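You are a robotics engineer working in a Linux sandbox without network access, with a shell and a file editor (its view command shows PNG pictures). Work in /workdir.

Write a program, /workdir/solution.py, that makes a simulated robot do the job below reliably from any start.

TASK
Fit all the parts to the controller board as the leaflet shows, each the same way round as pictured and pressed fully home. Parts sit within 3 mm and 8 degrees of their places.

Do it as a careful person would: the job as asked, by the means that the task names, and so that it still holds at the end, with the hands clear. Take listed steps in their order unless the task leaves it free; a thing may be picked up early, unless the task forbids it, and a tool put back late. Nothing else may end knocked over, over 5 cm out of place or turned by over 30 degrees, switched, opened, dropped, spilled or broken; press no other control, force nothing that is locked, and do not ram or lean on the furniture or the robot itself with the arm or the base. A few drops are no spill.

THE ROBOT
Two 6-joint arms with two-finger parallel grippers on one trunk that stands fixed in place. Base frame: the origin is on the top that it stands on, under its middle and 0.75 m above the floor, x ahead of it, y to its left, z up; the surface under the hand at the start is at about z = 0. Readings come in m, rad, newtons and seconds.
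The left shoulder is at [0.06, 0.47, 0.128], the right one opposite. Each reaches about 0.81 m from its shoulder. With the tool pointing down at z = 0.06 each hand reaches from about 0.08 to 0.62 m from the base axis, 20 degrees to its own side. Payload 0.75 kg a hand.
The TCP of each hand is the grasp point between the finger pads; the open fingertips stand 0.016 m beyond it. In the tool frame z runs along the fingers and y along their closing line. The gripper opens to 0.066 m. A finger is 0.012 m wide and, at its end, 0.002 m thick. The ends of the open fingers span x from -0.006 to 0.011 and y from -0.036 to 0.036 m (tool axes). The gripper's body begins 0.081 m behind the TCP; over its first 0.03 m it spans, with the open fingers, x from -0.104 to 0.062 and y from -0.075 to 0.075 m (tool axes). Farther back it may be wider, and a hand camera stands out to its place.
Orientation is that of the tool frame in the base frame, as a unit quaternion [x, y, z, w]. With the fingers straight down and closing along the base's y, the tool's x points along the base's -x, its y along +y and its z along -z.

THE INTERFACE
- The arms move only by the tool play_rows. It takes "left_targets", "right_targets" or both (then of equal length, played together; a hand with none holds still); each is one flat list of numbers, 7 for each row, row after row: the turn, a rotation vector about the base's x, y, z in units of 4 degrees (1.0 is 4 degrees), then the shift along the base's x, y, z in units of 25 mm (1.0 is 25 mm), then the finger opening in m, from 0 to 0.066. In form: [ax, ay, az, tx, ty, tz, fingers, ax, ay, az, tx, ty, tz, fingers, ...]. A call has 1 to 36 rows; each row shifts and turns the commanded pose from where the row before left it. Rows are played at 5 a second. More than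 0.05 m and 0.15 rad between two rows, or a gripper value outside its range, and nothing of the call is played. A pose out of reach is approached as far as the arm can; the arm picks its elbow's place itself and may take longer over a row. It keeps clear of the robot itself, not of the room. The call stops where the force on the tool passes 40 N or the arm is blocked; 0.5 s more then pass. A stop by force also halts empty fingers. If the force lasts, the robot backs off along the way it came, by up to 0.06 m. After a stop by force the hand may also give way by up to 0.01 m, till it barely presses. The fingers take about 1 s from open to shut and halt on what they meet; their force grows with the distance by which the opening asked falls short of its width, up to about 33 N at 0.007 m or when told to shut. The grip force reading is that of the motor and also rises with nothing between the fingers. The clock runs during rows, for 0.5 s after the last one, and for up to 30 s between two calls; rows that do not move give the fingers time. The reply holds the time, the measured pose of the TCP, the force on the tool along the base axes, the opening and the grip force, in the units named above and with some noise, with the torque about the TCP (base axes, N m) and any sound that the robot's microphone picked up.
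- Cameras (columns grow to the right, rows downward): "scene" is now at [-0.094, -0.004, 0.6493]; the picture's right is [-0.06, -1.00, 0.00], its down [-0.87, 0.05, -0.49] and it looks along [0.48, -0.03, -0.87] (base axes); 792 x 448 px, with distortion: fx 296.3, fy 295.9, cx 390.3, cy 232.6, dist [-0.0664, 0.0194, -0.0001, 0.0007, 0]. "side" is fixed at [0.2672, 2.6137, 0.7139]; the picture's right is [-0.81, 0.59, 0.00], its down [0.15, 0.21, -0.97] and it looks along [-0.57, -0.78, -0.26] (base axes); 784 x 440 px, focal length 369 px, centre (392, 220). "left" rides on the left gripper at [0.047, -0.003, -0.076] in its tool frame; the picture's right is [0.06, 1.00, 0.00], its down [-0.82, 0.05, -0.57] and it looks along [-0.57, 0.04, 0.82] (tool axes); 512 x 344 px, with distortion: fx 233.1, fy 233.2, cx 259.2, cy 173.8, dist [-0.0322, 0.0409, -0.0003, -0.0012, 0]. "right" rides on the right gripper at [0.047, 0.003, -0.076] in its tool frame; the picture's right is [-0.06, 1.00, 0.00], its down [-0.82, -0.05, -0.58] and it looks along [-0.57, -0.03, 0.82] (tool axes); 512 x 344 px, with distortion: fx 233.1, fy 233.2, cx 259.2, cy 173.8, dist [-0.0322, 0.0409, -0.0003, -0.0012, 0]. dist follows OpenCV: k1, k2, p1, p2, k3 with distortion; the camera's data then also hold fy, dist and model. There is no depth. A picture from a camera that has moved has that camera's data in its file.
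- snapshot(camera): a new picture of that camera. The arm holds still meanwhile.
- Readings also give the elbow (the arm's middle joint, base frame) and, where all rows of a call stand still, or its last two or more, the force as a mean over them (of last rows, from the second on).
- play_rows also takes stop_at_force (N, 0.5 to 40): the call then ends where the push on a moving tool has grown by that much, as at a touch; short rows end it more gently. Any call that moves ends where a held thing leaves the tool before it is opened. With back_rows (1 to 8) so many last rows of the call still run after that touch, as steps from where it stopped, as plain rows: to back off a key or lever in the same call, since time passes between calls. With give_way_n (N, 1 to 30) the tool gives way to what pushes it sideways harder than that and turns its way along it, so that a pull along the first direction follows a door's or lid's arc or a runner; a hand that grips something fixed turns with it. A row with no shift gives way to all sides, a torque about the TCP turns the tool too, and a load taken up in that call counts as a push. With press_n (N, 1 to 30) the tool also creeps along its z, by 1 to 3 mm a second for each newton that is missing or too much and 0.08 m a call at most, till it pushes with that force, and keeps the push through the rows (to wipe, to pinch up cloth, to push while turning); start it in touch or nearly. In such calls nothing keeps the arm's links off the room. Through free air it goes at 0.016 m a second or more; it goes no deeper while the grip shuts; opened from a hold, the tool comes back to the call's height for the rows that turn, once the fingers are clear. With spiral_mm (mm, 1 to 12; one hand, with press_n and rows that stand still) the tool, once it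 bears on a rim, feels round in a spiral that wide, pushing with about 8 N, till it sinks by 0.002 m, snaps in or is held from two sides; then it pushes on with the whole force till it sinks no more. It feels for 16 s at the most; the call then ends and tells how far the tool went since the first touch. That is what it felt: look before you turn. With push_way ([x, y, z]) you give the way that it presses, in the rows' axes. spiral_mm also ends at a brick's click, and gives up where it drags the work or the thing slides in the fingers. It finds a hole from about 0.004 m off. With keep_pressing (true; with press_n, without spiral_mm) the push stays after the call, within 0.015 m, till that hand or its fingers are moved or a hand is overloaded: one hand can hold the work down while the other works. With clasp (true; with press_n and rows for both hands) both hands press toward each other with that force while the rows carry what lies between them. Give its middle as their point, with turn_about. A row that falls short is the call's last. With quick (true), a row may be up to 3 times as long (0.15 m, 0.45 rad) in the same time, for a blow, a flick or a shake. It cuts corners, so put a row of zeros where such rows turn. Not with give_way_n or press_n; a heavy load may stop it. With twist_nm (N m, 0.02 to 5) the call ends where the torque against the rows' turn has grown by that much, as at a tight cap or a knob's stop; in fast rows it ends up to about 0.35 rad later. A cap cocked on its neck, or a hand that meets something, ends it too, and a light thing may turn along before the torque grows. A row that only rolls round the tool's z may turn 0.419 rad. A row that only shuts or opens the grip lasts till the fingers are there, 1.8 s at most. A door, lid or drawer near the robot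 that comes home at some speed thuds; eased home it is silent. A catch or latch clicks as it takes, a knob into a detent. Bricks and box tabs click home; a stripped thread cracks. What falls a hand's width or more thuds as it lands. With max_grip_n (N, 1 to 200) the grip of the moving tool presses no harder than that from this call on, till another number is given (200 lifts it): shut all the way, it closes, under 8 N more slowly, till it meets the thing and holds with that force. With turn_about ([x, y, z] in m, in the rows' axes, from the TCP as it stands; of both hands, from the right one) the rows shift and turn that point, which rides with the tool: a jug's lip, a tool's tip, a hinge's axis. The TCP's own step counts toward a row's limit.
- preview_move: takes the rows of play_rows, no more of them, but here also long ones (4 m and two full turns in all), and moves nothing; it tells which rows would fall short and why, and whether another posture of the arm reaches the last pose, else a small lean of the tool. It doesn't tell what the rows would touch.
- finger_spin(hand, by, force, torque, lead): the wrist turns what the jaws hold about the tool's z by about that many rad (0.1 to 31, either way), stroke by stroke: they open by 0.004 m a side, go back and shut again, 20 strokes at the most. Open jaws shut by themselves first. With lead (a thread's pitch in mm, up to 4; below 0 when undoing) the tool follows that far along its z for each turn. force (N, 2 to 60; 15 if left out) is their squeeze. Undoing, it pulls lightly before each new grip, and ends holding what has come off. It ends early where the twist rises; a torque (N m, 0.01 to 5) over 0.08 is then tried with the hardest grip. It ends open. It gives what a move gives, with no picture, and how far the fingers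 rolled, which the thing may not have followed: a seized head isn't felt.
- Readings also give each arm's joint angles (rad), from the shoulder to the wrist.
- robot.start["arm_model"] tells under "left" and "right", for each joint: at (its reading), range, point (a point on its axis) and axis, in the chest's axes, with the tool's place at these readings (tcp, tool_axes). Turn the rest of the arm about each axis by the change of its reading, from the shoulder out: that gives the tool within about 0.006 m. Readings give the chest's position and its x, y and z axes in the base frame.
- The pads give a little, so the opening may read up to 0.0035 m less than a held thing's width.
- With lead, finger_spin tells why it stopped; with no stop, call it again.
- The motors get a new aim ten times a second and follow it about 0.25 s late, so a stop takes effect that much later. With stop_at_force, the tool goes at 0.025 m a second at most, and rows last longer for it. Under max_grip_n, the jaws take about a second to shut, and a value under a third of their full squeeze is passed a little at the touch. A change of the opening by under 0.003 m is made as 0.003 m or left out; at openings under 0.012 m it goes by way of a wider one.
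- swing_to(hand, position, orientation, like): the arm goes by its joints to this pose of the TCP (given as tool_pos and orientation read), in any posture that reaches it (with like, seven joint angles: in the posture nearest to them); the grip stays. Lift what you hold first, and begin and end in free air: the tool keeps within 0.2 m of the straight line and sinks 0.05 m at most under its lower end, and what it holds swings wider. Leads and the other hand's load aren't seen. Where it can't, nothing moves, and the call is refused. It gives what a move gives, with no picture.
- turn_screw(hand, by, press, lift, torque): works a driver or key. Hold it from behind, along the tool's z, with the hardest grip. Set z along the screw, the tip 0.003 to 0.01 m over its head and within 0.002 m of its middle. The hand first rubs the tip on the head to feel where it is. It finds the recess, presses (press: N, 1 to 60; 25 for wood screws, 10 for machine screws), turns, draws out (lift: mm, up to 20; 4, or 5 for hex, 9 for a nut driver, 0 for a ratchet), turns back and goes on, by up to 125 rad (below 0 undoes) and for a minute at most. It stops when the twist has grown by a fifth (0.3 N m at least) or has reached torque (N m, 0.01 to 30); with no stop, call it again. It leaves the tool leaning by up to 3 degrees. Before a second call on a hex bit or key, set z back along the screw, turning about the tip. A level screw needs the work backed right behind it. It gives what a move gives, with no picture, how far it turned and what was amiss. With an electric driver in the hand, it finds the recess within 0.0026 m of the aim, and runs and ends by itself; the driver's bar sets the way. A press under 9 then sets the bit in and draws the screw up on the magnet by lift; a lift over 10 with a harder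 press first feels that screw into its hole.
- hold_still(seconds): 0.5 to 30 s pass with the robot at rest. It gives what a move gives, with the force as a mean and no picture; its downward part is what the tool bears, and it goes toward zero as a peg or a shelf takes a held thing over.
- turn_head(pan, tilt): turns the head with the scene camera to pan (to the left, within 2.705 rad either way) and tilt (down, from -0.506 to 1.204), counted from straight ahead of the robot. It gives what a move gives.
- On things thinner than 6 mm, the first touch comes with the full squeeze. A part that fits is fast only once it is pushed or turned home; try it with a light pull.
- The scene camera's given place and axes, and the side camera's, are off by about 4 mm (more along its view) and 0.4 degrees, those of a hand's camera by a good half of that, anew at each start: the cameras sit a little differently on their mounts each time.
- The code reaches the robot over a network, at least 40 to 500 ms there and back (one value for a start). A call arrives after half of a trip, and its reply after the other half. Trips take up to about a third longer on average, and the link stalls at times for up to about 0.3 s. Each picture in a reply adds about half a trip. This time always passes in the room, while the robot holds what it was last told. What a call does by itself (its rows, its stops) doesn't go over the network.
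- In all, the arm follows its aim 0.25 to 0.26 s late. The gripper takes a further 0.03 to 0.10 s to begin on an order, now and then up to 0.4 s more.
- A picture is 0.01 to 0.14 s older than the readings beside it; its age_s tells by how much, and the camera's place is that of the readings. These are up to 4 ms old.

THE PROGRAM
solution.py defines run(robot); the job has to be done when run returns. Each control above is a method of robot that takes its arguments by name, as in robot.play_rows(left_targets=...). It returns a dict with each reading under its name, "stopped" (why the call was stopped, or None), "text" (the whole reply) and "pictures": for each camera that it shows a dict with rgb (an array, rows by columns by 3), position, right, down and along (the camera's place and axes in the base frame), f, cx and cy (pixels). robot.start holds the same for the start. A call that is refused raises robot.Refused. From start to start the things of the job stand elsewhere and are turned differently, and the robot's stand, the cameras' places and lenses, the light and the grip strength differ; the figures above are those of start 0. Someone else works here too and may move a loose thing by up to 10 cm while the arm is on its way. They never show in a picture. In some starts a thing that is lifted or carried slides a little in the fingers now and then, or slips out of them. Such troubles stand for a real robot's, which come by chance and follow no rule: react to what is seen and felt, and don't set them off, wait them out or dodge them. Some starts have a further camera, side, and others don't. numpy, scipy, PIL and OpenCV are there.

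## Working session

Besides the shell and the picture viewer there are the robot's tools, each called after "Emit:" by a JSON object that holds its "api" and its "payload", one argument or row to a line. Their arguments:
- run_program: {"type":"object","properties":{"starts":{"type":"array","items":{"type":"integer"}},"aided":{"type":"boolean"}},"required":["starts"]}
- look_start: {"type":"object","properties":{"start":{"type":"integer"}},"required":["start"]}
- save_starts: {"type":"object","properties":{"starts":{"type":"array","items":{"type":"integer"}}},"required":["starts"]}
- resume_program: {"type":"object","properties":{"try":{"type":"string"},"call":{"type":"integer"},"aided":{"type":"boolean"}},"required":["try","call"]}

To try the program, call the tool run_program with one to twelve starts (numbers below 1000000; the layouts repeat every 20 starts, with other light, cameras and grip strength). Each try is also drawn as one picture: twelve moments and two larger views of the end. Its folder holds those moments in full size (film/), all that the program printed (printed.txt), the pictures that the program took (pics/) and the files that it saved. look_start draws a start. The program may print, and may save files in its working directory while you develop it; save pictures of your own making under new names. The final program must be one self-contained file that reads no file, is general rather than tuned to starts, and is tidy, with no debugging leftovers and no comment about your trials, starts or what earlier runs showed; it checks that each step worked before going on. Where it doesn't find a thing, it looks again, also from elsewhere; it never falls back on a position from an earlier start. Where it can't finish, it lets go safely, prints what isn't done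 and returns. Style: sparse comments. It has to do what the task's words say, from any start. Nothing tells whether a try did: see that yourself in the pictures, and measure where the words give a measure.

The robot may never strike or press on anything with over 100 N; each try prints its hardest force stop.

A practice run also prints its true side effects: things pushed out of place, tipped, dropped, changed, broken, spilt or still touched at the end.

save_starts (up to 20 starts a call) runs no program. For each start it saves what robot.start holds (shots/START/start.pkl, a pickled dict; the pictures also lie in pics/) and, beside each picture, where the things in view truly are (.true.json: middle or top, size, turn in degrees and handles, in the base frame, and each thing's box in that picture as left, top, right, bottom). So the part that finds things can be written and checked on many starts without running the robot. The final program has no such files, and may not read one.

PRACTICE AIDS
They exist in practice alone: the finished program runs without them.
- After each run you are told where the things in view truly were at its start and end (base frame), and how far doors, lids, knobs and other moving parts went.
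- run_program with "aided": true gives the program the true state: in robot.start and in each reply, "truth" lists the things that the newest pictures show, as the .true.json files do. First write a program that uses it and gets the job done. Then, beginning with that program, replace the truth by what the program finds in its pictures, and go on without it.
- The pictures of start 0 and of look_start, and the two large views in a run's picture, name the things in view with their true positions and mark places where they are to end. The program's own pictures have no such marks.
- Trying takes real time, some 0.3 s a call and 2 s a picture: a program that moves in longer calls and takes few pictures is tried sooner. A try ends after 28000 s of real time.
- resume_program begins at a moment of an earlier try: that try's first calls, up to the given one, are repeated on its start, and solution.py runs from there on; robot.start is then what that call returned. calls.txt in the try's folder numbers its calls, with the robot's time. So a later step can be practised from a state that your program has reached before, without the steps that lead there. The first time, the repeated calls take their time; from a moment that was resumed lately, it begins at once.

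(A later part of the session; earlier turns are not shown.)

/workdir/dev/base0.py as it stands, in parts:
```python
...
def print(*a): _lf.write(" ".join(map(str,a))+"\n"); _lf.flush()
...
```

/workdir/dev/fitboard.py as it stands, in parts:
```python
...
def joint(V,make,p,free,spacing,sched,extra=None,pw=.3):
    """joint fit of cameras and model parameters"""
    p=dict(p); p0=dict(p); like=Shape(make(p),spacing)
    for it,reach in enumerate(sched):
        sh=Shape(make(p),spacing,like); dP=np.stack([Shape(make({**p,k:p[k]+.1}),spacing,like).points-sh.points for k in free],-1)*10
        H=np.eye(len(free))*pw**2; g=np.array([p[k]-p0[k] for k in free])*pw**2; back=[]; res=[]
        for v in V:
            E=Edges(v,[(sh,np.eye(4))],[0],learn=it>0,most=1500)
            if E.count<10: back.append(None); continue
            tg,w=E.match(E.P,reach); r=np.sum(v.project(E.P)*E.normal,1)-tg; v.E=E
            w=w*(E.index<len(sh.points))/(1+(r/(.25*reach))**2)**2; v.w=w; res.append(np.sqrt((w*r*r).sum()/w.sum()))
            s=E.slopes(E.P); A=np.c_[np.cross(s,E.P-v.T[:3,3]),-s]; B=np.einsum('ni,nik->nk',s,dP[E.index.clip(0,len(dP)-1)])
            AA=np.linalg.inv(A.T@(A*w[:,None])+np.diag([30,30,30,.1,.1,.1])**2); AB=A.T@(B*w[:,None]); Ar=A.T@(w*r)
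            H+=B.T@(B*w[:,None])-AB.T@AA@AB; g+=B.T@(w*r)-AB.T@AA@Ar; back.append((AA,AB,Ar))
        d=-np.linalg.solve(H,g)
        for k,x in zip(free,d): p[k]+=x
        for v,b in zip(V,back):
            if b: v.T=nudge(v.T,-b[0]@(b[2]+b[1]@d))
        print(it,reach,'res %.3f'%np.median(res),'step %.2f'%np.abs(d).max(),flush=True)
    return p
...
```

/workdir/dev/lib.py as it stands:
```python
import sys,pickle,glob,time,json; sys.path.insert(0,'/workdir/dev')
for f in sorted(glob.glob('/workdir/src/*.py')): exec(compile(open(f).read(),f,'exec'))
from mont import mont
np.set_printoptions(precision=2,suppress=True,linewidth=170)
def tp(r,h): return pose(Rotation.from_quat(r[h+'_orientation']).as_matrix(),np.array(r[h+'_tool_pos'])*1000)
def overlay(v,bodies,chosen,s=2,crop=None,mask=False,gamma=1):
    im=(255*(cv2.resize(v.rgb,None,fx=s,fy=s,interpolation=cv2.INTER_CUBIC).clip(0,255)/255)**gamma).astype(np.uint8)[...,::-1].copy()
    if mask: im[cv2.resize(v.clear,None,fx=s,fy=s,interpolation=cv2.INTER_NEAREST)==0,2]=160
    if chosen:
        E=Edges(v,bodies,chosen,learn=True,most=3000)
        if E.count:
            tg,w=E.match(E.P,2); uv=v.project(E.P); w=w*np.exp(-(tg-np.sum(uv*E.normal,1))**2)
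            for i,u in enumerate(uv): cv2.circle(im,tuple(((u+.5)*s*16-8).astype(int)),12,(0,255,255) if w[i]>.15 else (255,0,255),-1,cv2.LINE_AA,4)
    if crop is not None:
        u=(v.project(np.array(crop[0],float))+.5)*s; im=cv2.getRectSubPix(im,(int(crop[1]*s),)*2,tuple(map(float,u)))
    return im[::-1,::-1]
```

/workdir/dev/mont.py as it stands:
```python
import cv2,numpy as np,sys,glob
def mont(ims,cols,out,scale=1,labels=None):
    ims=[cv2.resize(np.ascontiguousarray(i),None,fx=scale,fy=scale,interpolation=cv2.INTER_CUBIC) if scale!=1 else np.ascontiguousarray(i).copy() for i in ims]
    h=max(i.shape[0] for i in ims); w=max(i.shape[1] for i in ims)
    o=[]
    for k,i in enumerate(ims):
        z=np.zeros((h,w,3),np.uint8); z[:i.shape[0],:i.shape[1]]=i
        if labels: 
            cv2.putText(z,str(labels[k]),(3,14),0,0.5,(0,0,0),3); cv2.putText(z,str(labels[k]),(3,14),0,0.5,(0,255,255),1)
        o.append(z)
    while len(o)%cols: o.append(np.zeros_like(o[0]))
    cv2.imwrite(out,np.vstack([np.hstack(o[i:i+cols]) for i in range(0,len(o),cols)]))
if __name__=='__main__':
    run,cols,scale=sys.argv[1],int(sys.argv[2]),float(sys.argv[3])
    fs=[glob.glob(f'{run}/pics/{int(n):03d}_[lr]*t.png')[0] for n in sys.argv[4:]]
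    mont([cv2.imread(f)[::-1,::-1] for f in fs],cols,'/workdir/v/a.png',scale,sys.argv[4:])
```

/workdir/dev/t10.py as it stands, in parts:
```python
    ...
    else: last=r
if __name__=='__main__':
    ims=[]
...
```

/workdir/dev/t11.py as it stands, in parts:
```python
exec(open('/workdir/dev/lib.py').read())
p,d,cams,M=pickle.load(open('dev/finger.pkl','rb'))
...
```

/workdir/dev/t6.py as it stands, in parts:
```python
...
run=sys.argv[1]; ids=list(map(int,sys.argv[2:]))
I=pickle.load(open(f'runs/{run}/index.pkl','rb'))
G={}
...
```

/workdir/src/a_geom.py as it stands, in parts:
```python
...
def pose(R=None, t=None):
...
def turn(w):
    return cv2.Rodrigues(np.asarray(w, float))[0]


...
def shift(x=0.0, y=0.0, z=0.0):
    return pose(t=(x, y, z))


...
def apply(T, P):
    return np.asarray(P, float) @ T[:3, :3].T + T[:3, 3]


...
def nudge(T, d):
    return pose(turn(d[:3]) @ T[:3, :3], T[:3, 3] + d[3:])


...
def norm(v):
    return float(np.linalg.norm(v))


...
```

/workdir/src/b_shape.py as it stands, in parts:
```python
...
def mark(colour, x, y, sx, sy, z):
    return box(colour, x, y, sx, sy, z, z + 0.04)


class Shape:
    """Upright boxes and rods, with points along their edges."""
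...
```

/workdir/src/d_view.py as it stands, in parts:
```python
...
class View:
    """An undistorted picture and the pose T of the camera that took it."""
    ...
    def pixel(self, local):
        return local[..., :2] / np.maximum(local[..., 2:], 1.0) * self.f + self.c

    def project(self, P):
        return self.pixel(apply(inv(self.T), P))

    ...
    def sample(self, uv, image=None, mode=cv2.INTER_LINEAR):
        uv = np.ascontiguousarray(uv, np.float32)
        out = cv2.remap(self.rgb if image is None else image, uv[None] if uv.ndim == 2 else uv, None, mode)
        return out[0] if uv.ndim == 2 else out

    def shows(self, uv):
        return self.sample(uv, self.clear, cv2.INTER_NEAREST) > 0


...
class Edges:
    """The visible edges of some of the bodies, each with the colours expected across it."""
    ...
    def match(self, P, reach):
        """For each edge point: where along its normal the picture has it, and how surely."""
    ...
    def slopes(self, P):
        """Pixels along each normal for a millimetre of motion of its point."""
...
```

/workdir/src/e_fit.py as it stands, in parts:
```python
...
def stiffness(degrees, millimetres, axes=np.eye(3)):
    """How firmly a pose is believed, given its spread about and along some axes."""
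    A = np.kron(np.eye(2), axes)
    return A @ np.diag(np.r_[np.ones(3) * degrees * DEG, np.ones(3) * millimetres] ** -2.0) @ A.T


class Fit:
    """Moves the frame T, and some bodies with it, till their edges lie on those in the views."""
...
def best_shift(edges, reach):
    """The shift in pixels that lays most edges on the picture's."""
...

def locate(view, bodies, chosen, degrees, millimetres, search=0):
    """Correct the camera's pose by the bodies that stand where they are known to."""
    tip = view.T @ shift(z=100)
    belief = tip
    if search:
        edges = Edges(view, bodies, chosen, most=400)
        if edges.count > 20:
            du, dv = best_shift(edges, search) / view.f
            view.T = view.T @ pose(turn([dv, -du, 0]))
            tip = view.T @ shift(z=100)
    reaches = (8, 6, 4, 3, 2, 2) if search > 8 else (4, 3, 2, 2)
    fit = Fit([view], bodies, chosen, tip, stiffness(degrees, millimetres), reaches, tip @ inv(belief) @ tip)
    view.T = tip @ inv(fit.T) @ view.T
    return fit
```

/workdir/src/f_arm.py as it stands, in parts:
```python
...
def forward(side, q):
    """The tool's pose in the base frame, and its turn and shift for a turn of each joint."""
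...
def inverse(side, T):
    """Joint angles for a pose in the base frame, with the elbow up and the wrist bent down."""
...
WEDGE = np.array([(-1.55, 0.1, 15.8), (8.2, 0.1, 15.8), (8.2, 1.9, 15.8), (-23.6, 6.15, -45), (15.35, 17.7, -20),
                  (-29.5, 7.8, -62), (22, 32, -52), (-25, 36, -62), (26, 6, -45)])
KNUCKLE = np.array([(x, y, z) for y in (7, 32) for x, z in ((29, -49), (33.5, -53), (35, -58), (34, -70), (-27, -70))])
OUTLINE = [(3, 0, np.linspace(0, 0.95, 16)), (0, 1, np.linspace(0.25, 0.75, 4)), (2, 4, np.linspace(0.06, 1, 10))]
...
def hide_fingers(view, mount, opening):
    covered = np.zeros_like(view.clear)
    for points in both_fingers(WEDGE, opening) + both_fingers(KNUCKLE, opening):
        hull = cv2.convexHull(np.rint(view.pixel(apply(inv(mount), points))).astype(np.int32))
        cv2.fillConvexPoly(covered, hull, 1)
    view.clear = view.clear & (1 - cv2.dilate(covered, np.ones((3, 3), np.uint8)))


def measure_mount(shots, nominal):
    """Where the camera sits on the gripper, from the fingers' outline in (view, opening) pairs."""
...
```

View /workdir/v/a.png

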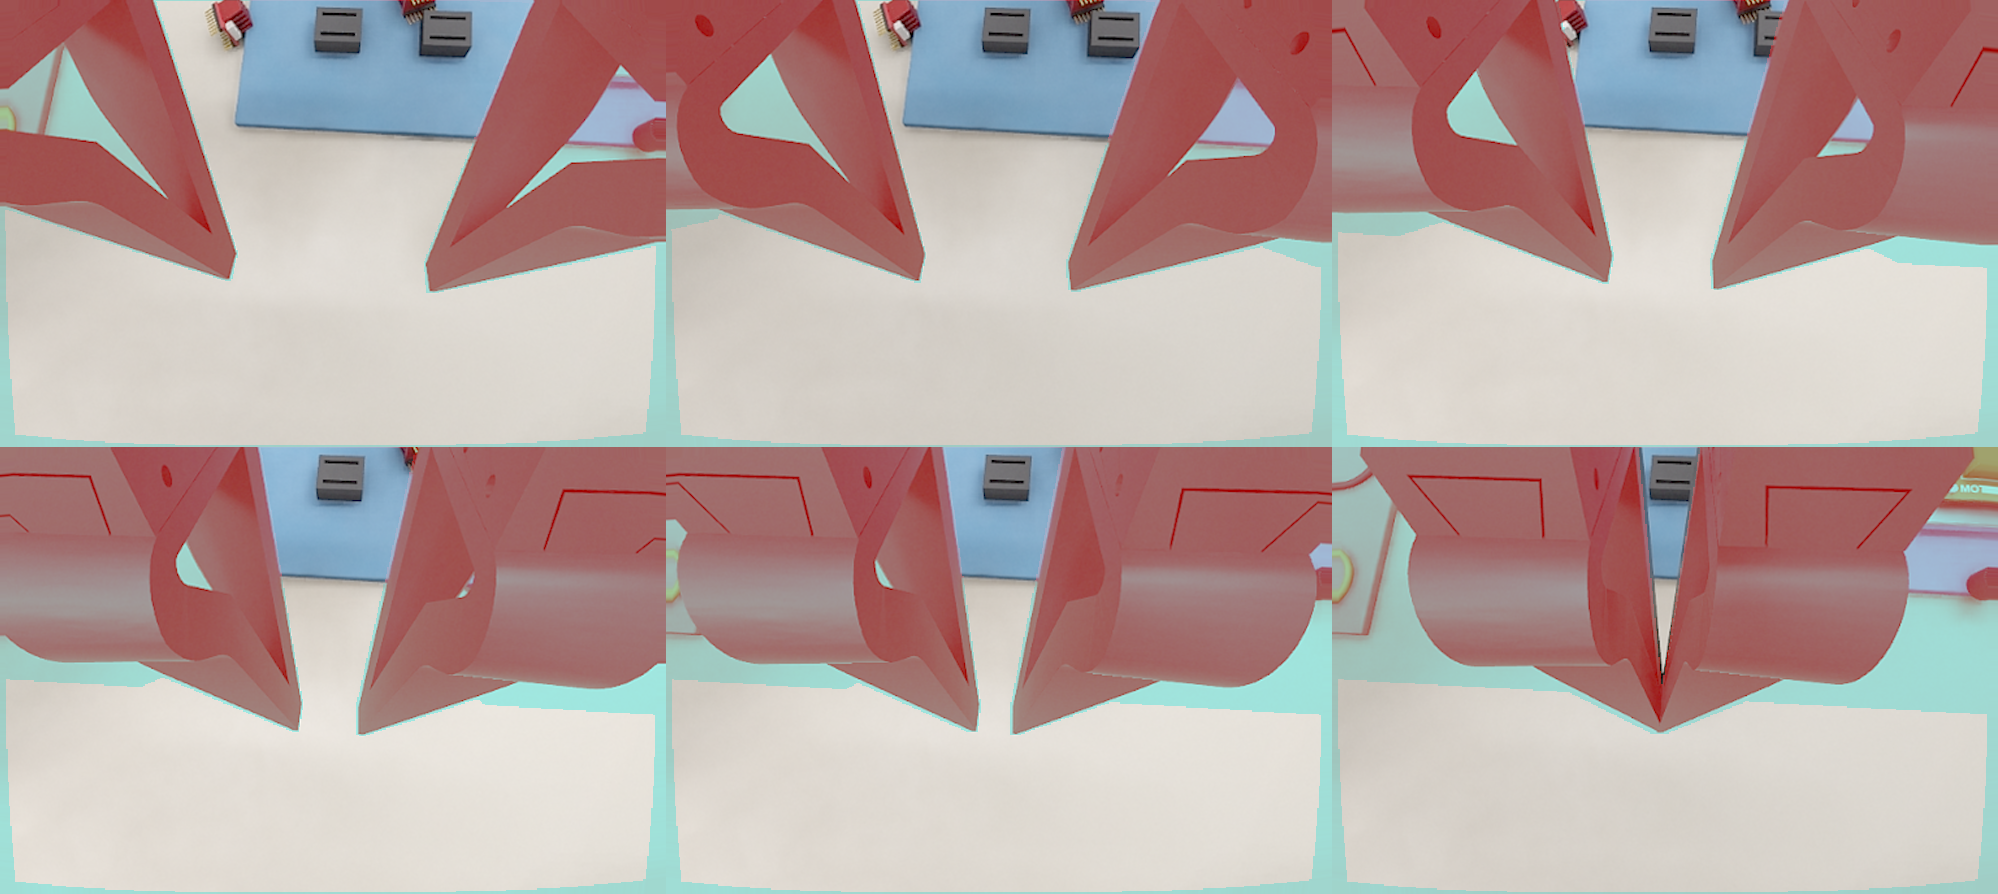

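```bash
cd /workdir; export OMP_NUM_THREADS=1; python3 - <<'E'
s=open('src/f_arm.py').read()
s=s.replace("""(-29.5, 7.8, -62), (22, 32, -52), (-25, 36, -62), (26, 6, -45)])""","""(-29.5, 7.8, -62), (22, 32, -52), (-25, 36, -62), (26, 5, -45)])""")
s=s.replace("((29, -49), (33.5, -53), (35, -58), (34, -70), (-27, -70))","((28, -50), (32, -54), (33.5, -59), (33, -70), (-27, -70))")
s+='''class Rig:
    """Where the robot stands and how its joints misread, learned from located pictures."""
    SPREAD = np.r_[[2.5 * DEG] * 6, [0.25 * DEG] * 3, [0.7] * 3, [0.7] * 3, [0.3 * DEG] * 2]

    def __init__(self):
        self.first = rot(EZ, 90) @ shift(-330)
        self.spread = np.r_[0.1 * DEG, 0.1 * DEG, 20 * DEG, 150, 150, 1.0, self.SPREAD, self.SPREAD]
        self.x = np.zeros(len(self.spread))
        self.covariance = np.diag(self.spread ** 2)
        self.sightings = []

    @staticmethod
    def slots(side):
        return 6 + len(Rig.SPREAD) * (side == "right") + np.arange(len(Rig.SPREAD))

    @property
    def stand(self):
        """The base frame as seen from the board."""
        return nudge(self.first, self.x[:6])

    def model(self, side, q):
        """The tool's true pose for joint readings q, and how it depends on the unknowns."""
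        slots, stand = self.slots(side), self.stand
        x = self.x[slots]
        load = forward(side, q)[1][5, 1:3] / 200 + (2.2, 1.0)
        T, J = forward(side, q + x[:6] + np.r_[0, x[15:] * load, 0, 0, 0])
        T = stand @ shift(*x[12:15]) @ T @ pose(turn(x[6:9]), x[9:12])
        A, B = np.kron(np.eye(2), stand[:3, :3]), np.kron(np.eye(2), T[:3, :3])
        D = np.zeros((6, len(self.x)))
        D[:, :6] = np.eye(6)
        D[3:, :3] = np.cross(np.eye(3), T[:3, 3] - stand[:3, 3]).T
        D[:, slots] = np.c_[A @ J, B, A[:, 3:], A @ J[:, 1:3] * load]
        return T, D

    def learn(self, side, q, T, information):
        noise = np.linalg.inv(information + stiffness(20, 200)) + np.linalg.inv(stiffness(0.15, 0.6))
        self.sightings.append([side, q, T, np.linalg.inv(noise)])
        self.sightings = self.sightings[:20] + self.sightings[20:][-60:]
        for _ in range(3 if len(self.sightings) < 12 else 1):
            H, g = np.diag(self.spread ** -2.0), -self.x / self.spread ** 2
            for s, angles, seen, W in self.sightings:
                at, D = self.model(s, angles)
                miss = gap(seen, at)
                w = 1 if len(self.sightings) < 12 else 1 / (1 + miss @ W @ miss / 30)
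                H += w * D.T @ W @ D
                g += w * D.T @ W @ miss
            self.covariance = np.linalg.inv(H)
            self.x += self.covariance @ g

    def doubt(self, side, q):
        D = self.model(side, q)[1]
        return D @ self.covariance @ D.T + np.linalg.inv(stiffness(0.2, 0.9))


'''
open('src/f_arm.py','w').write(s)
s=open('src/e_fit.py').read()
a=s.index('def locate(')
s=s[:a]+'''def locate(view, bodies, chosen, tool, prior, search=0):
    """Correct the camera's pose by bodies of known place; the fit's pose is that of the tool."""
    mount, belief = inv(tool) @ view.T, tool
    if search:
        edges = Edges(view, bodies, chosen, most=400)
        if edges.count > 20:
            du, dv = best_shift(edges, search) / view.f
            view.T = view.T @ pose(turn([dv, -du, 0]))
            tool = view.T @ inv(mount)
    reaches = (8, 6, 4, 3, 2, 2) if search > 8 else (4, 3, 2, 2)
    fit = Fit([view], bodies, chosen, tool, prior, reaches, tool @ inv(belief) @ tool)
    fit.T = tool @ inv(fit.T) @ tool
    view.T = fit.T @ mount
    return fit


def find_kit(view):
    """The flat motion that brings the kit, as this view has it, to the origin."""
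    cell = 5.0
    X, Y = np.meshgrid(np.arange(-600, 600, cell), np.arange(-600, 600, cell))
    local = apply(inv(view.T), np.stack([X, Y, np.full_like(X, 16)], -1))
    uv = view.pixel(local)
    shown = view.shows(uv) & (local[..., 2] > 20)
    r, g, b = np.log(view.sample(uv) + 10).transpose(2, 0, 1)
    blue = shown & (b - r > 0.3) & (b > g)
    green = shown & (g - r > 0.25) & (g - b > 0.15)
    plain = shown & ~blue & ~green
    best = (-np.inf, None)
    u, v = np.meshgrid(np.arange(-70, 71) * cell, np.arange(-70, 71) * cell)
    for yaw in range(-30, 31, 3):
        x, y = np.abs(apply(rot(EZ, -yaw), np.stack([u, v, u], -1))[..., :2]).transpose(2, 0, 1)
        board, plate = (x < 90) & (y < 61), (x < 100) & (y < 70)
        mat, rim = (x < 290) & (y < 105), (x < 320) & (y < 135)
        mat, rim = 1.0 * (mat & ~plate), 1.0 * (rim & ~mat)
        score = sum(cv2.filter2D(found.astype(np.float32), -1, weights.astype(np.float32), borderType=0)
                    for found, weights in ((blue, mat - rim - board), (green, 3 * board - 2 * mat), (plain, -mat)))
        k = score.argmax()
        if score.flat[k] > best[0]:
            best = score.flat[k], rot(EZ, -yaw) @ shift(-X.flat[k], -Y.flat[k])
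    return best[1]


'''
open('src/e_fit.py','w').write(s)
E
cat >> dev/lib.py <<'E'
FM=pickle.load(open('/workdir/dev/finger.pkl','rb'))[3]
def replay(run,pics,verbose=True,opening=66):
    """pics: list of (hand,picture); returns located views"""
    st={h:json.load(open(f'{run}/pics/000_{h}.json')) for h in FM}
    for h in st: st[h]['rgb']=cv2.imread(f'{run}/pics/000_{h}.png')[...,::-1]
    mount={h:measure_mount([(View(st[h]),66)],FM[h]) for h in FM}
    rig=Rig(); out=[]; B=[(KIT,np.eye(4))]; n={h:0 for h in FM}
    for h,p in pics:
        t0=time.time(); v=View(p); hide_fingers(v,mount[h],opening); R=v.read@inv(FM[h]); q=inverse(h,R)
        T,_=rig.model(h,q); C=rig.doubt(h,q); T0=T; v.T=T@mount[h]
        sd=np.sqrt(np.diag(C)); px=233*(norm(sd[:3])+norm(sd[3:])/150)
        if px>30: G=find_kit(v); T=G@T; v.T=T@mount[h]; f=locate(v,B,[0],T,stiffness(4,25),14)
        else: f=locate(v,B,[0],T,np.linalg.inv(C),int(px*1.3))
        ok=f.quality>.35 and f.support>40
        if ok: rig.learn(h,q,f.T,f.information)
        if verbose: print(h,'px %.1f q %.2f sup %.0f n %d'%(px,f.quality,f.support,f.count),gap(f.T,T0)*[57,57,57,1,1,1],'%.2fs'%(time.time()-t0),'' if ok else 'REJ')
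        v.fit,v.q,v.h,v.ok,v.mount=f,q,h,ok,mount[h]; out.append(v)
    return out,rig
E
cat > dev/t12.py <<'E'
exec(open('/workdir/dev/lib.py').read())
run=sys.argv[1]; pics=[]
for f in sorted(glob.glob(run+'/pics/*_[lr]*t.json'))[2:]:
    p=json.load(open(f)); p['rgb']=cv2.imread(f[:-4]+'png')[...,::-1]; pics.append((f.split('_')[-1][:-5],p))
V,rig=replay(run,pics[:int(sys.argv[2])]); print(rig.x[:6],rig.x[6:12]/DEG,rig.x[23:29]/DEG)
mont([overlay(V[i],[(KIT,np.eye(4))],[0],1.5) for i in (0,5,11,17)],2,'v/a.png')
E
cat runs/003_start1/pics/000_left.json | head -c 600; python3 dev/t12.py runs/003_start1 30
```

```text
{"position": [0.27, 0.1554, 0.3254], "right": [-0.0572, 0.9983, 0.0131], "down": [0.8217, 0.0397, 0.5686], "along": [0.5671, 0.0433, -0.8226], "f": 233.1, "cx": 259.2, "cy": 173.8, "fy": 233.2, "dist": [-0.0322, 0.0409, -0.0003, -0.0012, 0], "model": "radial", "age_s": 0.015}left px 467.2 q 0.08 sup 50 n 700 [ -0.11  -0.84  -8.57 -59.74   2.03   2.6 ] 1.45s REJ
left px 469.9 q 0.22 sup 134 n 700 [  1.29  -1.66  -1.99 -46.81   4.5    5.91] 1.32s REJ
left px 473.0 q 0.60 sup 349 n 589 [  1.45  -2.32  -1.8  -67.79   3.66   6.66] 1.39s 
left px 15.1 q 0.65 sup 453 n 700 [-2.41 -0.16 -0.87  1.23 -6.32  0.17] 0.20s 
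left px 4.9 q 0.63 sup 433 n 700 [ 0.02  0.02 -0.01 -0.52 -0.06  0.27] 0.18s 
left px 4.2 q 0.61 sup 347 n 597 [ 0.02 -0.02  0.03 -0.06 -0.   -0.18] 0.17s 
left px 4.4 q 0.62 sup 433 n 700 [ 0.04 -0.05 -0.05 -0.27  0.47  0.  ] 0.14s 
left px 4.3 q 0.65 sup 454 n 700 [-0.1   0.02 -0.05 -0.16  0.28  0.04] 0.15s 
left px 4.3 q 0.64 sup 445 n 700 [ 0.04 -0.07 -0.12 -0.11 -0.21  0.3 ] 0.16s 
left px 4.0 q 0.64 sup 449 n 700 [ 0.02 -0.02 -0.03 -0.09 -0.14 -0.25] 0.15s 
left px 4.6 q 0.57 sup 398 n 700 [ 0.   -0.01 -0.11  0.27 -0.02 -0.28] 0.19s 
left px 4.1 q 0.62 sup 431 n 700 [-0.11  0.02  0.   -0.3   0.24  0.02] 0.18s 
left px 4.2 q 0.59 sup 409 n 700 [-0.1   0.   -0.03 -0.09 -0.04 -0.05] 0.18s 
left px 4.1 q 0.57 sup 399 n 700 [ 0.04  0.   -0.07  0.1   0.44 -0.22] 0.16s 
left px 4.1 q 0.54 sup 379 n 700 [-0.   -0.11  0.   -0.57  0.26  0.14] 0.13s 
left px 4.3 q 0.54 sup 372 n 700 [ 0.03  0.07 -0.01 -0.05  0.17 -0.24] 0.16s 
left px 4.0 q 0.62 sup 431 n 700 [ 0.    0.06 -0.   -0.1   0.16  0.18] 0.15s 
left px 4.1 q 0.67 sup 408 n 606 [ 0.   -0.01 -0.05 -0.03 -0.05  0.07] 0.14s 
left px 4.1 q 0.70 sup 487 n 700 [-0.05 -0.05 -0.18 -0.24 -0.2  -0.1 ] 0.16s 
left px 4.1 q 0.67 sup 455 n 700 [-0.06  0.09  0.01  0.08  0.13 -0.03] 0.15s 
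left px 4.0 q 0.64 sup 445 n 700 [-0.11  0.12 -0.01  0.09  0.56  0.58] 0.15s 
left px 4.0 q 0.61 sup 428 n 700 [ 0.01  0.02 -0.04  0.2   0.01 -0.2 ] 0.15s 
left px 4.0 q 0.59 sup 411 n 700 [-0.02  0.02 -0.01  0.06  0.25 -0.02] 0.15s 
left px 4.0 q 0.60 sup 417 n 700 [-0.01 -0.02 -0.09 -0.17 -0.09  0.01] 0.15s 
left px 4.0 q 0.68 sup 473 n 700 [-0.02  0.01 -0.   -0.09 -0.18  0.16] 0.15s 
left px 4.0 q 0.61 sup 426 n 700 [-0.    0.05 -0.01 -0.12  0.01  0.35] 0.16s 
left px 4.0 q 0.54 sup 369 n 685 [-0.    0.02  0.12 -0.2  -0.06  0.18] 0.14s 
left px 4.0 q 0.59 sup 416 n 700 [-0.1   0.05  0.04 -0.1  -0.15  0.12] 0.16s 
left px 3.9 q 0.58 sup 409 n 700 [-0.12  0.03  0.03 -0.03  0.1  -0.  ] 0.16s 
left px 4.0 q 0.62 sup 385 n 620 [ 0.04 -0.01  0.02 -0.04  0.25 -0.15] 0.16s 
[ -0.    -0.     0.01 -71.97   2.7    0.1 ] [ 0.01 -0.22  0.04 -1.9  -1.72  3.89] [0. 0. 0. 0. 0. 0.]
```

```bash
cd /workdir; export OMP_NUM_THREADS=1; sed -i 's/for i in (0,5,11,17)/for i in (0,1,2,17)/' dev/t12.py; python3 dev/t12.py runs/003_start1 18 >/dev/null;  python3 dev/t12.py runs/003_start5 18 | head -6; python3 dev/t12.py runs/003_start6 18 | head -6; python3 dev/t12.py runs/003_start1 18 >/dev/null
```

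```text
left px 467.2 q 0.15 sup 97 n 700 [  0.73   2.24  -0.55 -94.24   6.33  -4.92] 1.34s REJ
left px 471.1 q 0.19 sup 116 n 700 [  0.54   0.7   -1.07 -95.25   4.61  -6.52] 1.39s REJ
left px 474.2 q 0.57 sup 358 n 645 [  0.94   2.07  -0.87 -69.92   4.86  -5.94] 1.49s 
left px 15.1 q 0.65 sup 451 n 700 [ 0.39  0.11  0.21 -1.31  1.07 -0.39] 0.16s 
left px 5.0 q 0.59 sup 406 n 700 [-0.03 -0.01  0.07 -0.17  0.24 -0.18] 0.19s 
left px 4.2 q 0.57 sup 343 n 638 [ 0.03 -0.06  0.01 -0.35 -0.14  0.12] 0.18s 
left px 466.9 q 0.60 sup 411 n 700 [ -1.73   0.22   0.68 -73.46   9.35   0.13] 1.64s 
left px 10.6 q 0.56 sup 390 n 700 [-0.06 -0.04  0.08 -0.39 -0.28  0.46] 0.29s 
left px 5.1 q 0.58 sup 380 n 687 [ 0.13  0.04  0.02  0.42  0.02 -0.04] 0.19s 
left px 5.6 q 0.63 sup 441 n 700 [-0.16  0.1  -0.12 -0.33 -0.19 -0.69] 0.17s 
left px 4.2 q 0.57 sup 398 n 700 [-0.01 -0.01  0.01 -0.23  0.02  0.07] 0.20s 
left px 4.1 q 0.56 sup 353 n 652 [ 0.07 -0.01  0.02  0.15 -0.23 -0.05] 0.22s 
```

View /workdir/v/a.png

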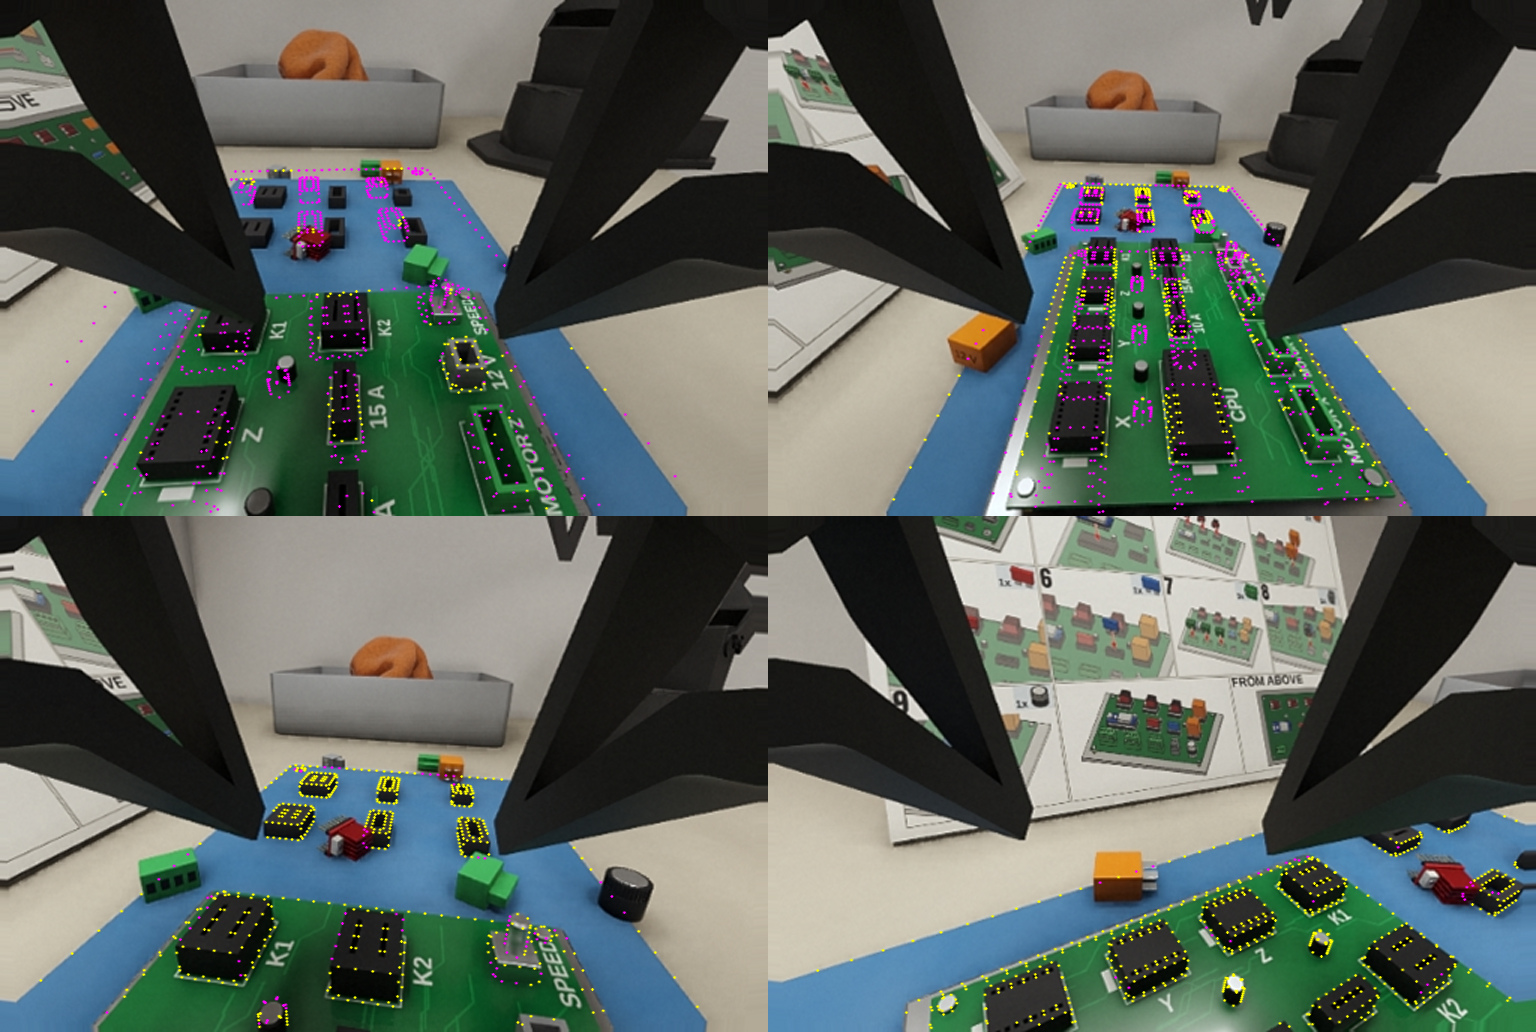

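```bash
cd /workdir; export OMP_NUM_THREADS=1; cat > dev/t13.py <<'E'
exec(open('/workdir/dev/lib.py').read())
for run in('004_start5','004_start7'):
    I=pickle.load(open(f'runs/{run}/index.pkl','rb'))
    st=json.load(open(f'runs/{run}/pics/000_left.json'))
    # two passes so that early views profit from the calibration
    pics=[(h,p) for t,h,p in I]
    V,rig=replay(f'runs/{run}',pics,verbose=False)
    print(run,len(V),sum(v.ok for v in V),rig.x[:6])
    for v,(t,h,p) in zip(V,I):
        T,_=rig.model(v.h,v.q); v.T=T@v.mount; f=locate(v,[(KIT,np.eye(4))],[0],T,np.linalg.inv(rig.doubt(v.h,v.q)),5); v.fit=f; v.truth=t; v.dev=gap(f.T,T)
    print(np.array([v.dev for v in V]).std(0)*[57,57,57,1,1,1],np.percentile([v.fit.quality for v in V],[0,10,50]),np.percentile([v.fit.support for v in V],[0,10,50]))
    pickle.dump([(v.truth,v.h,p,v.T,v.mount,rig.stand) for v,(t,h,p) in zip(V,I)],open(f'dev/{run}.pkl','wb'))
    G={}
    for v in V: G.setdefault((v.truth['name'],tuple(v.truth['centre']),v.truth['yaw'],v.truth['tilt'],tuple(v.truth['size']),v.h),[]).append(v)
    for k in G: print(k,apply(rig.stand,np.array(k[1])*1000),len(G[k]))
E
time python3 dev/t13.py
```

```text
004_start5 120 99 [ -0.     0.    -0.   -67.56   7.48  -0.47]
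[0.14 0.11 0.08 0.56 0.34 0.51] [0.21 0.42 0.52] [  4.77  14.49 165.6 ]
('processor module', (0.309, -0.203, 0.014), -10.0, 0, (0.044, 0.018, 0.016), 'right') [136.04 -13.86  12.31] 13
('driver module', (0.334, 0.059, 0.014), -135.0, 95, (0.02, 0.015, 0.023), 'left') [-125.92   11.6    13.26] 12
('driver module', (0.351, 0.24, 0.012), 42.0, 180, (0.02, 0.015, 0.023), 'left') [-306.89   28.92   11.92] 12
('plug-in relay', (0.303, -0.322, 0.014), 30.0, 90, (0.02, 0.016, 0.032), 'right') [255.02 -20.07  11.87] 12
('plug-in relay', (0.32, -0.262, 0.014), 45.0, 90, (0.02, 0.016, 0.032), 'right') [195.06  -2.97  12.07] 12
('blade fuse', (0.379, 0.249, 0.002), -168.0, 90, (0.019, 0.005, 0.019), 'left') [-315.88   56.92    1.91] 10
('blade fuse', (0.298, 0.259, 0.002), 103.0, 90, (0.019, 0.005, 0.019), 'left') [-326.02  -24.06    2.07] 13
('terminal plug', (0.396, -0.375, 0.007), 142.0, 90, (0.021, 0.014, 0.022), 'right') [308.16  72.82   4.53] 11
('terminal plug', (0.348, -0.332, 0.013), 167.0, 90, (0.021, 0.014, 0.022), 'right') [265.1   24.91  10.76] 12
('power plug', (0.342, -0.397, 0.006), 161.0, 90, (0.011, 0.014, 0.022), 'right') [330.06  18.78   3.53] 13
004_start7 97 86 [  0.     0.    -0.   -72.21   1.81  -1.41]
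[0.14 0.14 0.1  0.57 0.42 0.46] [0.2  0.43 0.53] [  5.8   39.46 178.12]
('processor module', (0.295, 0.253, 0.008), -120.0, 180, (0.044, 0.018, 0.016), 'left') [-324.46  -32.55    6.7 ] 13
('driver module', (0.251, 0.243, 0.012), -51.0, 180, (0.02, 0.015, 0.023), 'left') [-314.57  -76.57   10.68] 13
('driver module', (0.301, -0.212, 0.014), 121.0, 95, (0.02, 0.015, 0.023), 'right') [140.56 -27.73  12.61] 13
('driver module', (0.276, 0.129, 0.014), -170.0, 95, (0.02, 0.015, 0.023), 'left') [-200.51  -51.86   12.67] 12
('plug-in relay', (0.31, -0.34, 0.014), -70.0, 90, (0.02, 0.016, 0.032), 'right') [268.58 -19.05  12.59] 12
('blade fuse', (0.383, 0.136, 0.008), 151.0, 90, (0.019, 0.005, 0.019), 'left') [-207.24   55.15    6.69] 11
('terminal plug', (0.409, -0.256, 0.013), 70.0, 90, (0.021, 0.014, 0.022), 'right') [184.83  80.16  11.63] 10
('terminal plug', (0.281, -0.386, 0.007), -63.0, 90, (0.021, 0.014, 0.022), 'right') [314.5  -48.17   5.58] 13
real	1m11.668s
user	0m58.600s
sys	0m14.017s
```

```bash
cd /workdir; export OMP_NUM_THREADS=1; cat > dev/fitparts.py <<'E'
exec(open('/workdir/dev/lib.py').read())
def span(c,x0,x1,sy,z0,z1,y=0): return box(c,(x0+x1)/2,y,x1-x0,sy,z0,z1)
def O(p): return type('o',(),p)
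def headers(g,n):
    return [box('black',0,s*g.py,g.hl,g.hw,0,g.hz) for s in(-1,1)]+[box('gold',(i-(n-1)/2)*2.54,s*g.py,.7,.7,-g.pl,0) for s in(-1,1) for i in range(n)]
def processor(p):
    g=O(p); return [box('navy',g.bx,0,g.bl,g.bw,g.hz,g.bz),span('metal',g.s0,g.s1,g.sw,g.bz,g.sz),span('metal',g.u0,g.u1,g.uw,g.bz,g.uz),span('silk',g.k0,g.k1,g.kw,g.bz,g.kz)]+headers(g,15)
def driver(p):
    g=O(p); return [box('red',0,0,g.bl,g.bw,g.hz,g.bz),span('red',g.s0,g.s1,g.sw,g.bz,g.sz),span('metal',g.u0,g.u1,g.uw,g.bz,g.uz)]+headers(g,8)
def relay(p):
    g=O(p); return [box('orange',0,0,g.bl,g.bw,0,g.bz)]+[box('metal',a*g.px,b*g.py,g.pw,g.pt,-g.pl,0) for a in(-1,1) for b in(-1,1)]
def fuse(c):
    def f(p):
        g=O(p); return [box(c,0,0,g.bl,g.bw,0,g.bz),box(c,0,0,g.cl,g.cw,g.bz,g.cz)]+[box('metal',a*g.px,0,g.pw,g.pt,-g.pl,0) for a in(-1,1)]
    return f
def plug(c,n,inner):
    def f(p):
        g=O(p); X=(np.arange(n)-(n-1)/2)*g.pitch
        return [box(c,0,g.by,g.bl,g.bw,0,g.bz),box(c,0,0,g.pw,g.pt,-g.pl,0)]+[mark('hole',x,g.hy,g.hl,g.hw,g.bz) for x in X]+[box('metal',x,g.by-g.bw/2-g.st/2,g.sd,g.st,g.sz-g.sd/2,g.sz+g.sd/2) for x in X]
    return f
MODELS={'processor':(processor,dict(py=7.62,hl=38.1,hw=2.5,hz=2.5,pl=6,bx=0,bl=44,bw=18,bz=4.1,s0=-3,s1=16,sw=14,sz=10,u0=-21,u1=-15,uw=7.5,uz=7,k0=-11,k1=-7,kw=5,kz=6),'hl hw hz pl bx bl bw bz s0 s1 sw sz u0 u1 uw uz k0 k1 kw kz py'),
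 'driver':(driver,dict(py=6.35,hl=20.3,hw=2.5,hz=2.5,pl=6,bl=20.3,bw=15.2,bz=4.1,s0=-5,s1=8.5,sw=13,sz=17,u0=-9.5,u1=-6,uw=7,uz=8),'py hl hw hz pl bl bw bz s0 s1 sw sz u0 u1 uw uz'),
 'relay':(relay,dict(bl=20,bw=16,bz=22,px=3.6,py=4,pw=4.8,pt=.8,pl=9.5),'bl bw bz px py pw pl'),
 'red':(fuse('red'),dict(bl=18.5,bw=4.4,bz=10.5,cl=19,cw=5,cz=12.5,px=4.6,pw=5.2,pt=.7,pl=6.5),'bl bw bz cl cw cz px pw pl'),
 'blue':(fuse('blue'),dict(bl=18.5,bw=4.4,bz=10.5,cl=19,cw=5,cz=12.5,px=4.6,pw=5.2,pt=.7,pl=6.5),'bl bw bz cl cw cz px pw pl'),
 'terminal':(plug('green',4,'pit'),dict(by=0,bl=21,bw=13.5,bz=14,pw=19.4,pt=5.8,pl=8,pitch=5.08,hy=0,hl=3,hw=4,st=.4,sd=3,sz=9.5),'by bl bw bz pw pt pl hy hl hw sd sz'),
 'power':(plug('grey',2,'shadow'),dict(by=0,bl=11,bw=13.5,bz=14,pw=9.3,pt=5.8,pl=8,pitch=5.08,hy=0,hl=3,hw=4,st=.4,sd=3,sz=9.5),'by bl bw bz pw pt pl hy hl hw sd sz')}
INST={'processor':[(5,0),(7,0)],'driver':[(5,1),(5,2),(7,1),(7,2),(7,3)],'relay':[(5,3),(5,4),(7,4)],'red':[(5,5)],'blue':[(5,6)],'terminal':[(5,7),(5,8),(7,6),(7,7)],'power':[(5,9)]}
def load(s,i):
    G={}
    for t,h,p,T,m,stand in pickle.load(open(f'/workdir/dev/004_start{s}.pkl','rb')): G.setdefault((tuple(t['centre']),h),[]).append((t,p,T,m,stand))
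    V=[]
    for t,p,T,m,stand in list(G.values())[i]:
        v=View(p); v.T=T; hide_fingers(v,m,66); V.append(v)
    c=apply(stand,np.array(t['centre'])*1000); c[2]=t['centre'][2]*1000
    return V,t,c
def init(V,t,c,sh):
    best=None
    if t['tilt'] in(0,180): C=[rot(EZ,t['yaw']+90)@rot(EX,t['tilt'])]
    elif 'power' in t['name']: C=[rot(EZ,a)@rot(EY,s*90) for a in range(0,360,15) for s in(-1,1)]
    else: C=[rot(EZ,t['yaw']+90)@rot(EX,s*t['tilt']) for s in(-1,1)]
    for R in C:
        T=shift(*c)@R; f=Fit(V[::(3 if len(C)>2 else 1)],[(KIT,np.eye(4)),(sh,T@shift(*-sh.centre))],[1],T,stiffness(4,2),(6,4,3,2))
        if best is None or f.support>best.support: best=f
    print(t['name'],'q %.2f'%best.quality,best.T[:3,3]-c); return best.T@shift(*-sh.centre)
def jointfit(I,make,p,free,sched=(4,3,3,2,2,2,2)):
    p0=dict(p); p=dict(p); like=Shape(make(p),1.2); n=len(free); N=n+6*len(I)
    for V,T in I:
        for v in V: v.T0=v.T; v.d=np.zeros(3)
    for it,reach in enumerate(sched):
        sh=Shape(make(p),1.2,like); dP=np.stack([Shape(make({**p,k:p[k]+.1}),1.2,like).points-sh.points for k in free],-1)*10
        H=np.eye(N)*1.; g=np.zeros(N); g[:n]=[p[k]-p0[k] for k in free]; back=[]; res=[]
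        for j,(V,T) in enumerate(I):
            for v in V:
                E=Edges(v,[(KIT,np.eye(4)),(sh,T)],[1],learn=True)
                if E.count<10: continue
                tg,w=E.match(E.P,reach); r=np.sum(v.project(E.P)*E.normal,1)-tg; w=w*(E.index<len(sh.points))/(1+(r/(.3*reach))**2)**2; res.append(np.sqrt((w*r*r).sum()/w.sum()))
                s=E.slopes(E.P); B=np.zeros((E.count,N)); B[:,:n]=np.einsum('ni,nik->nk',s@T[:3,:3],dP[E.index.clip(0,len(dP)-1)]); B[:,n+6*j:n+6*j+6]=np.c_[np.cross(E.P-T[:3,3],s),s]
                A=-s; AA=np.linalg.inv(A.T@(A*w[:,None])+np.eye(3)*2); AB=A.T@(B*w[:,None]); Ar=A.T@(w*r)+2*v.d
                H+=B.T@(B*w[:,None])-AB.T@AA@AB; g+=B.T@(w*r)-AB.T@AA@Ar; back.append((v,AA,AB,Ar))
        d=-np.linalg.solve(H,g)
        for k,x in zip(free,d): p[k]+=x
        for j,i in enumerate(I): i[1]=nudge(i[1],d[n+6*j:n+6*j+6])
        for v,AA,AB,Ar in back: v.d=v.d-AA@(Ar+AB@d); v.T=shift(*v.d)@v.T0
    print('res %.2f'%np.median(res),{k:round(float(x),2) for k,x in p.items()}); return p
if __name__=='__main__':
  ims=[]
  for name in sys.argv[1:]:
    make,p,free=MODELS[name]; sh=Shape(make(p),1.2); I=[]
    for s,i in INST[name]:
        V,t,c=load(s,i); I.append([V,init(V,t,c,sh)])
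    p=jointfit(I,make,p,free.split()); sh=Shape(make(p),1.2); print('size',sh.size)
    for V,T in I:
        print(' low %.2f'%apply(T,sh.corners)[...,2].min(),'up',T[2,:3])
        for v in V[1::(2 if len(I)<3 else 4)][:6 if len(I)<3 else 3]: ims.append(overlay(v,[(KIT,np.eye(4)),(sh,T)],[1],3.2,(apply(T,sh.centre),100),gamma=.7))
    pickle.dump((p,[(T,[v.T for v in V]) for V,T in I]),open(f'dev/part_{name}.pkl','wb'))
  mont(ims,6,'v/a.png')
E
time python3 dev/fitparts.py processor driver
```

```text
processor module q 0.25 [-2.66 -2.09 -0.02]
processor module q 0.46 [ 1.25  3.71 -0.39]
res 0.20 {'py': 7.67, 'hl': 37.85, 'hw': 2.56, 'hz': 2.18, 'pl': 6.0, 'bx': 0.07, 'bl': 44.0, 'bw': 18.44, 'bz': 3.8, 's0': -4.35, 's1': 15.53, 'sw': 15.71, 'sz': 9.1, 'u0': -21.16, 'u1': -14.85, 'uw': 7.99, 'uz': 7.21, 'k0': -11.48, 'k1': -7.54, 'kw': 5.9, 'kz': 6.06}
size [44.   18.44 15.1 ]
 low 6.39 up [-0.01 -0.01  1.  ]
 low 0.05 up [ 0.  0. -1.]
driver module q 0.39 [-3.17 -1.4  -0.44]
driver module q 0.44 [-3.38 -1.43 -0.55]
driver module q 0.45 [ 1.28  3.13 -0.34]
driver module q 0.30 [ 1.57  4.27 -0.57]
driver module q 0.35 [ 0.79  3.41 -0.63]
res 0.18 {'py': 6.35, 'hl': 20.11, 'hw': 2.26, 'hz': 2.28, 'pl': 6.0, 'bl': 20.2, 'bw': 14.85, 'bz': 3.95, 's0': -4.59, 's1': 9.39, 'sw': 12.76, 'sz': 16.97, 'u0': -9.69, 'u1': -5.21, 'uw': 8.76, 'uz': 8.28}
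size [20.2  14.96 22.97]
 low 6.57 up [ 0.    1.   -0.09]
 low -0.24 up [ 0. -0. -1.]
 low -0.32 up [-0.  0. -1.]
 low 6.22 up [-0.    1.   -0.09]
 low 6.31 up [-0.    1.   -0.09]
real	0m31.199s
user	0m26.211s
sys	0m5.607s
```

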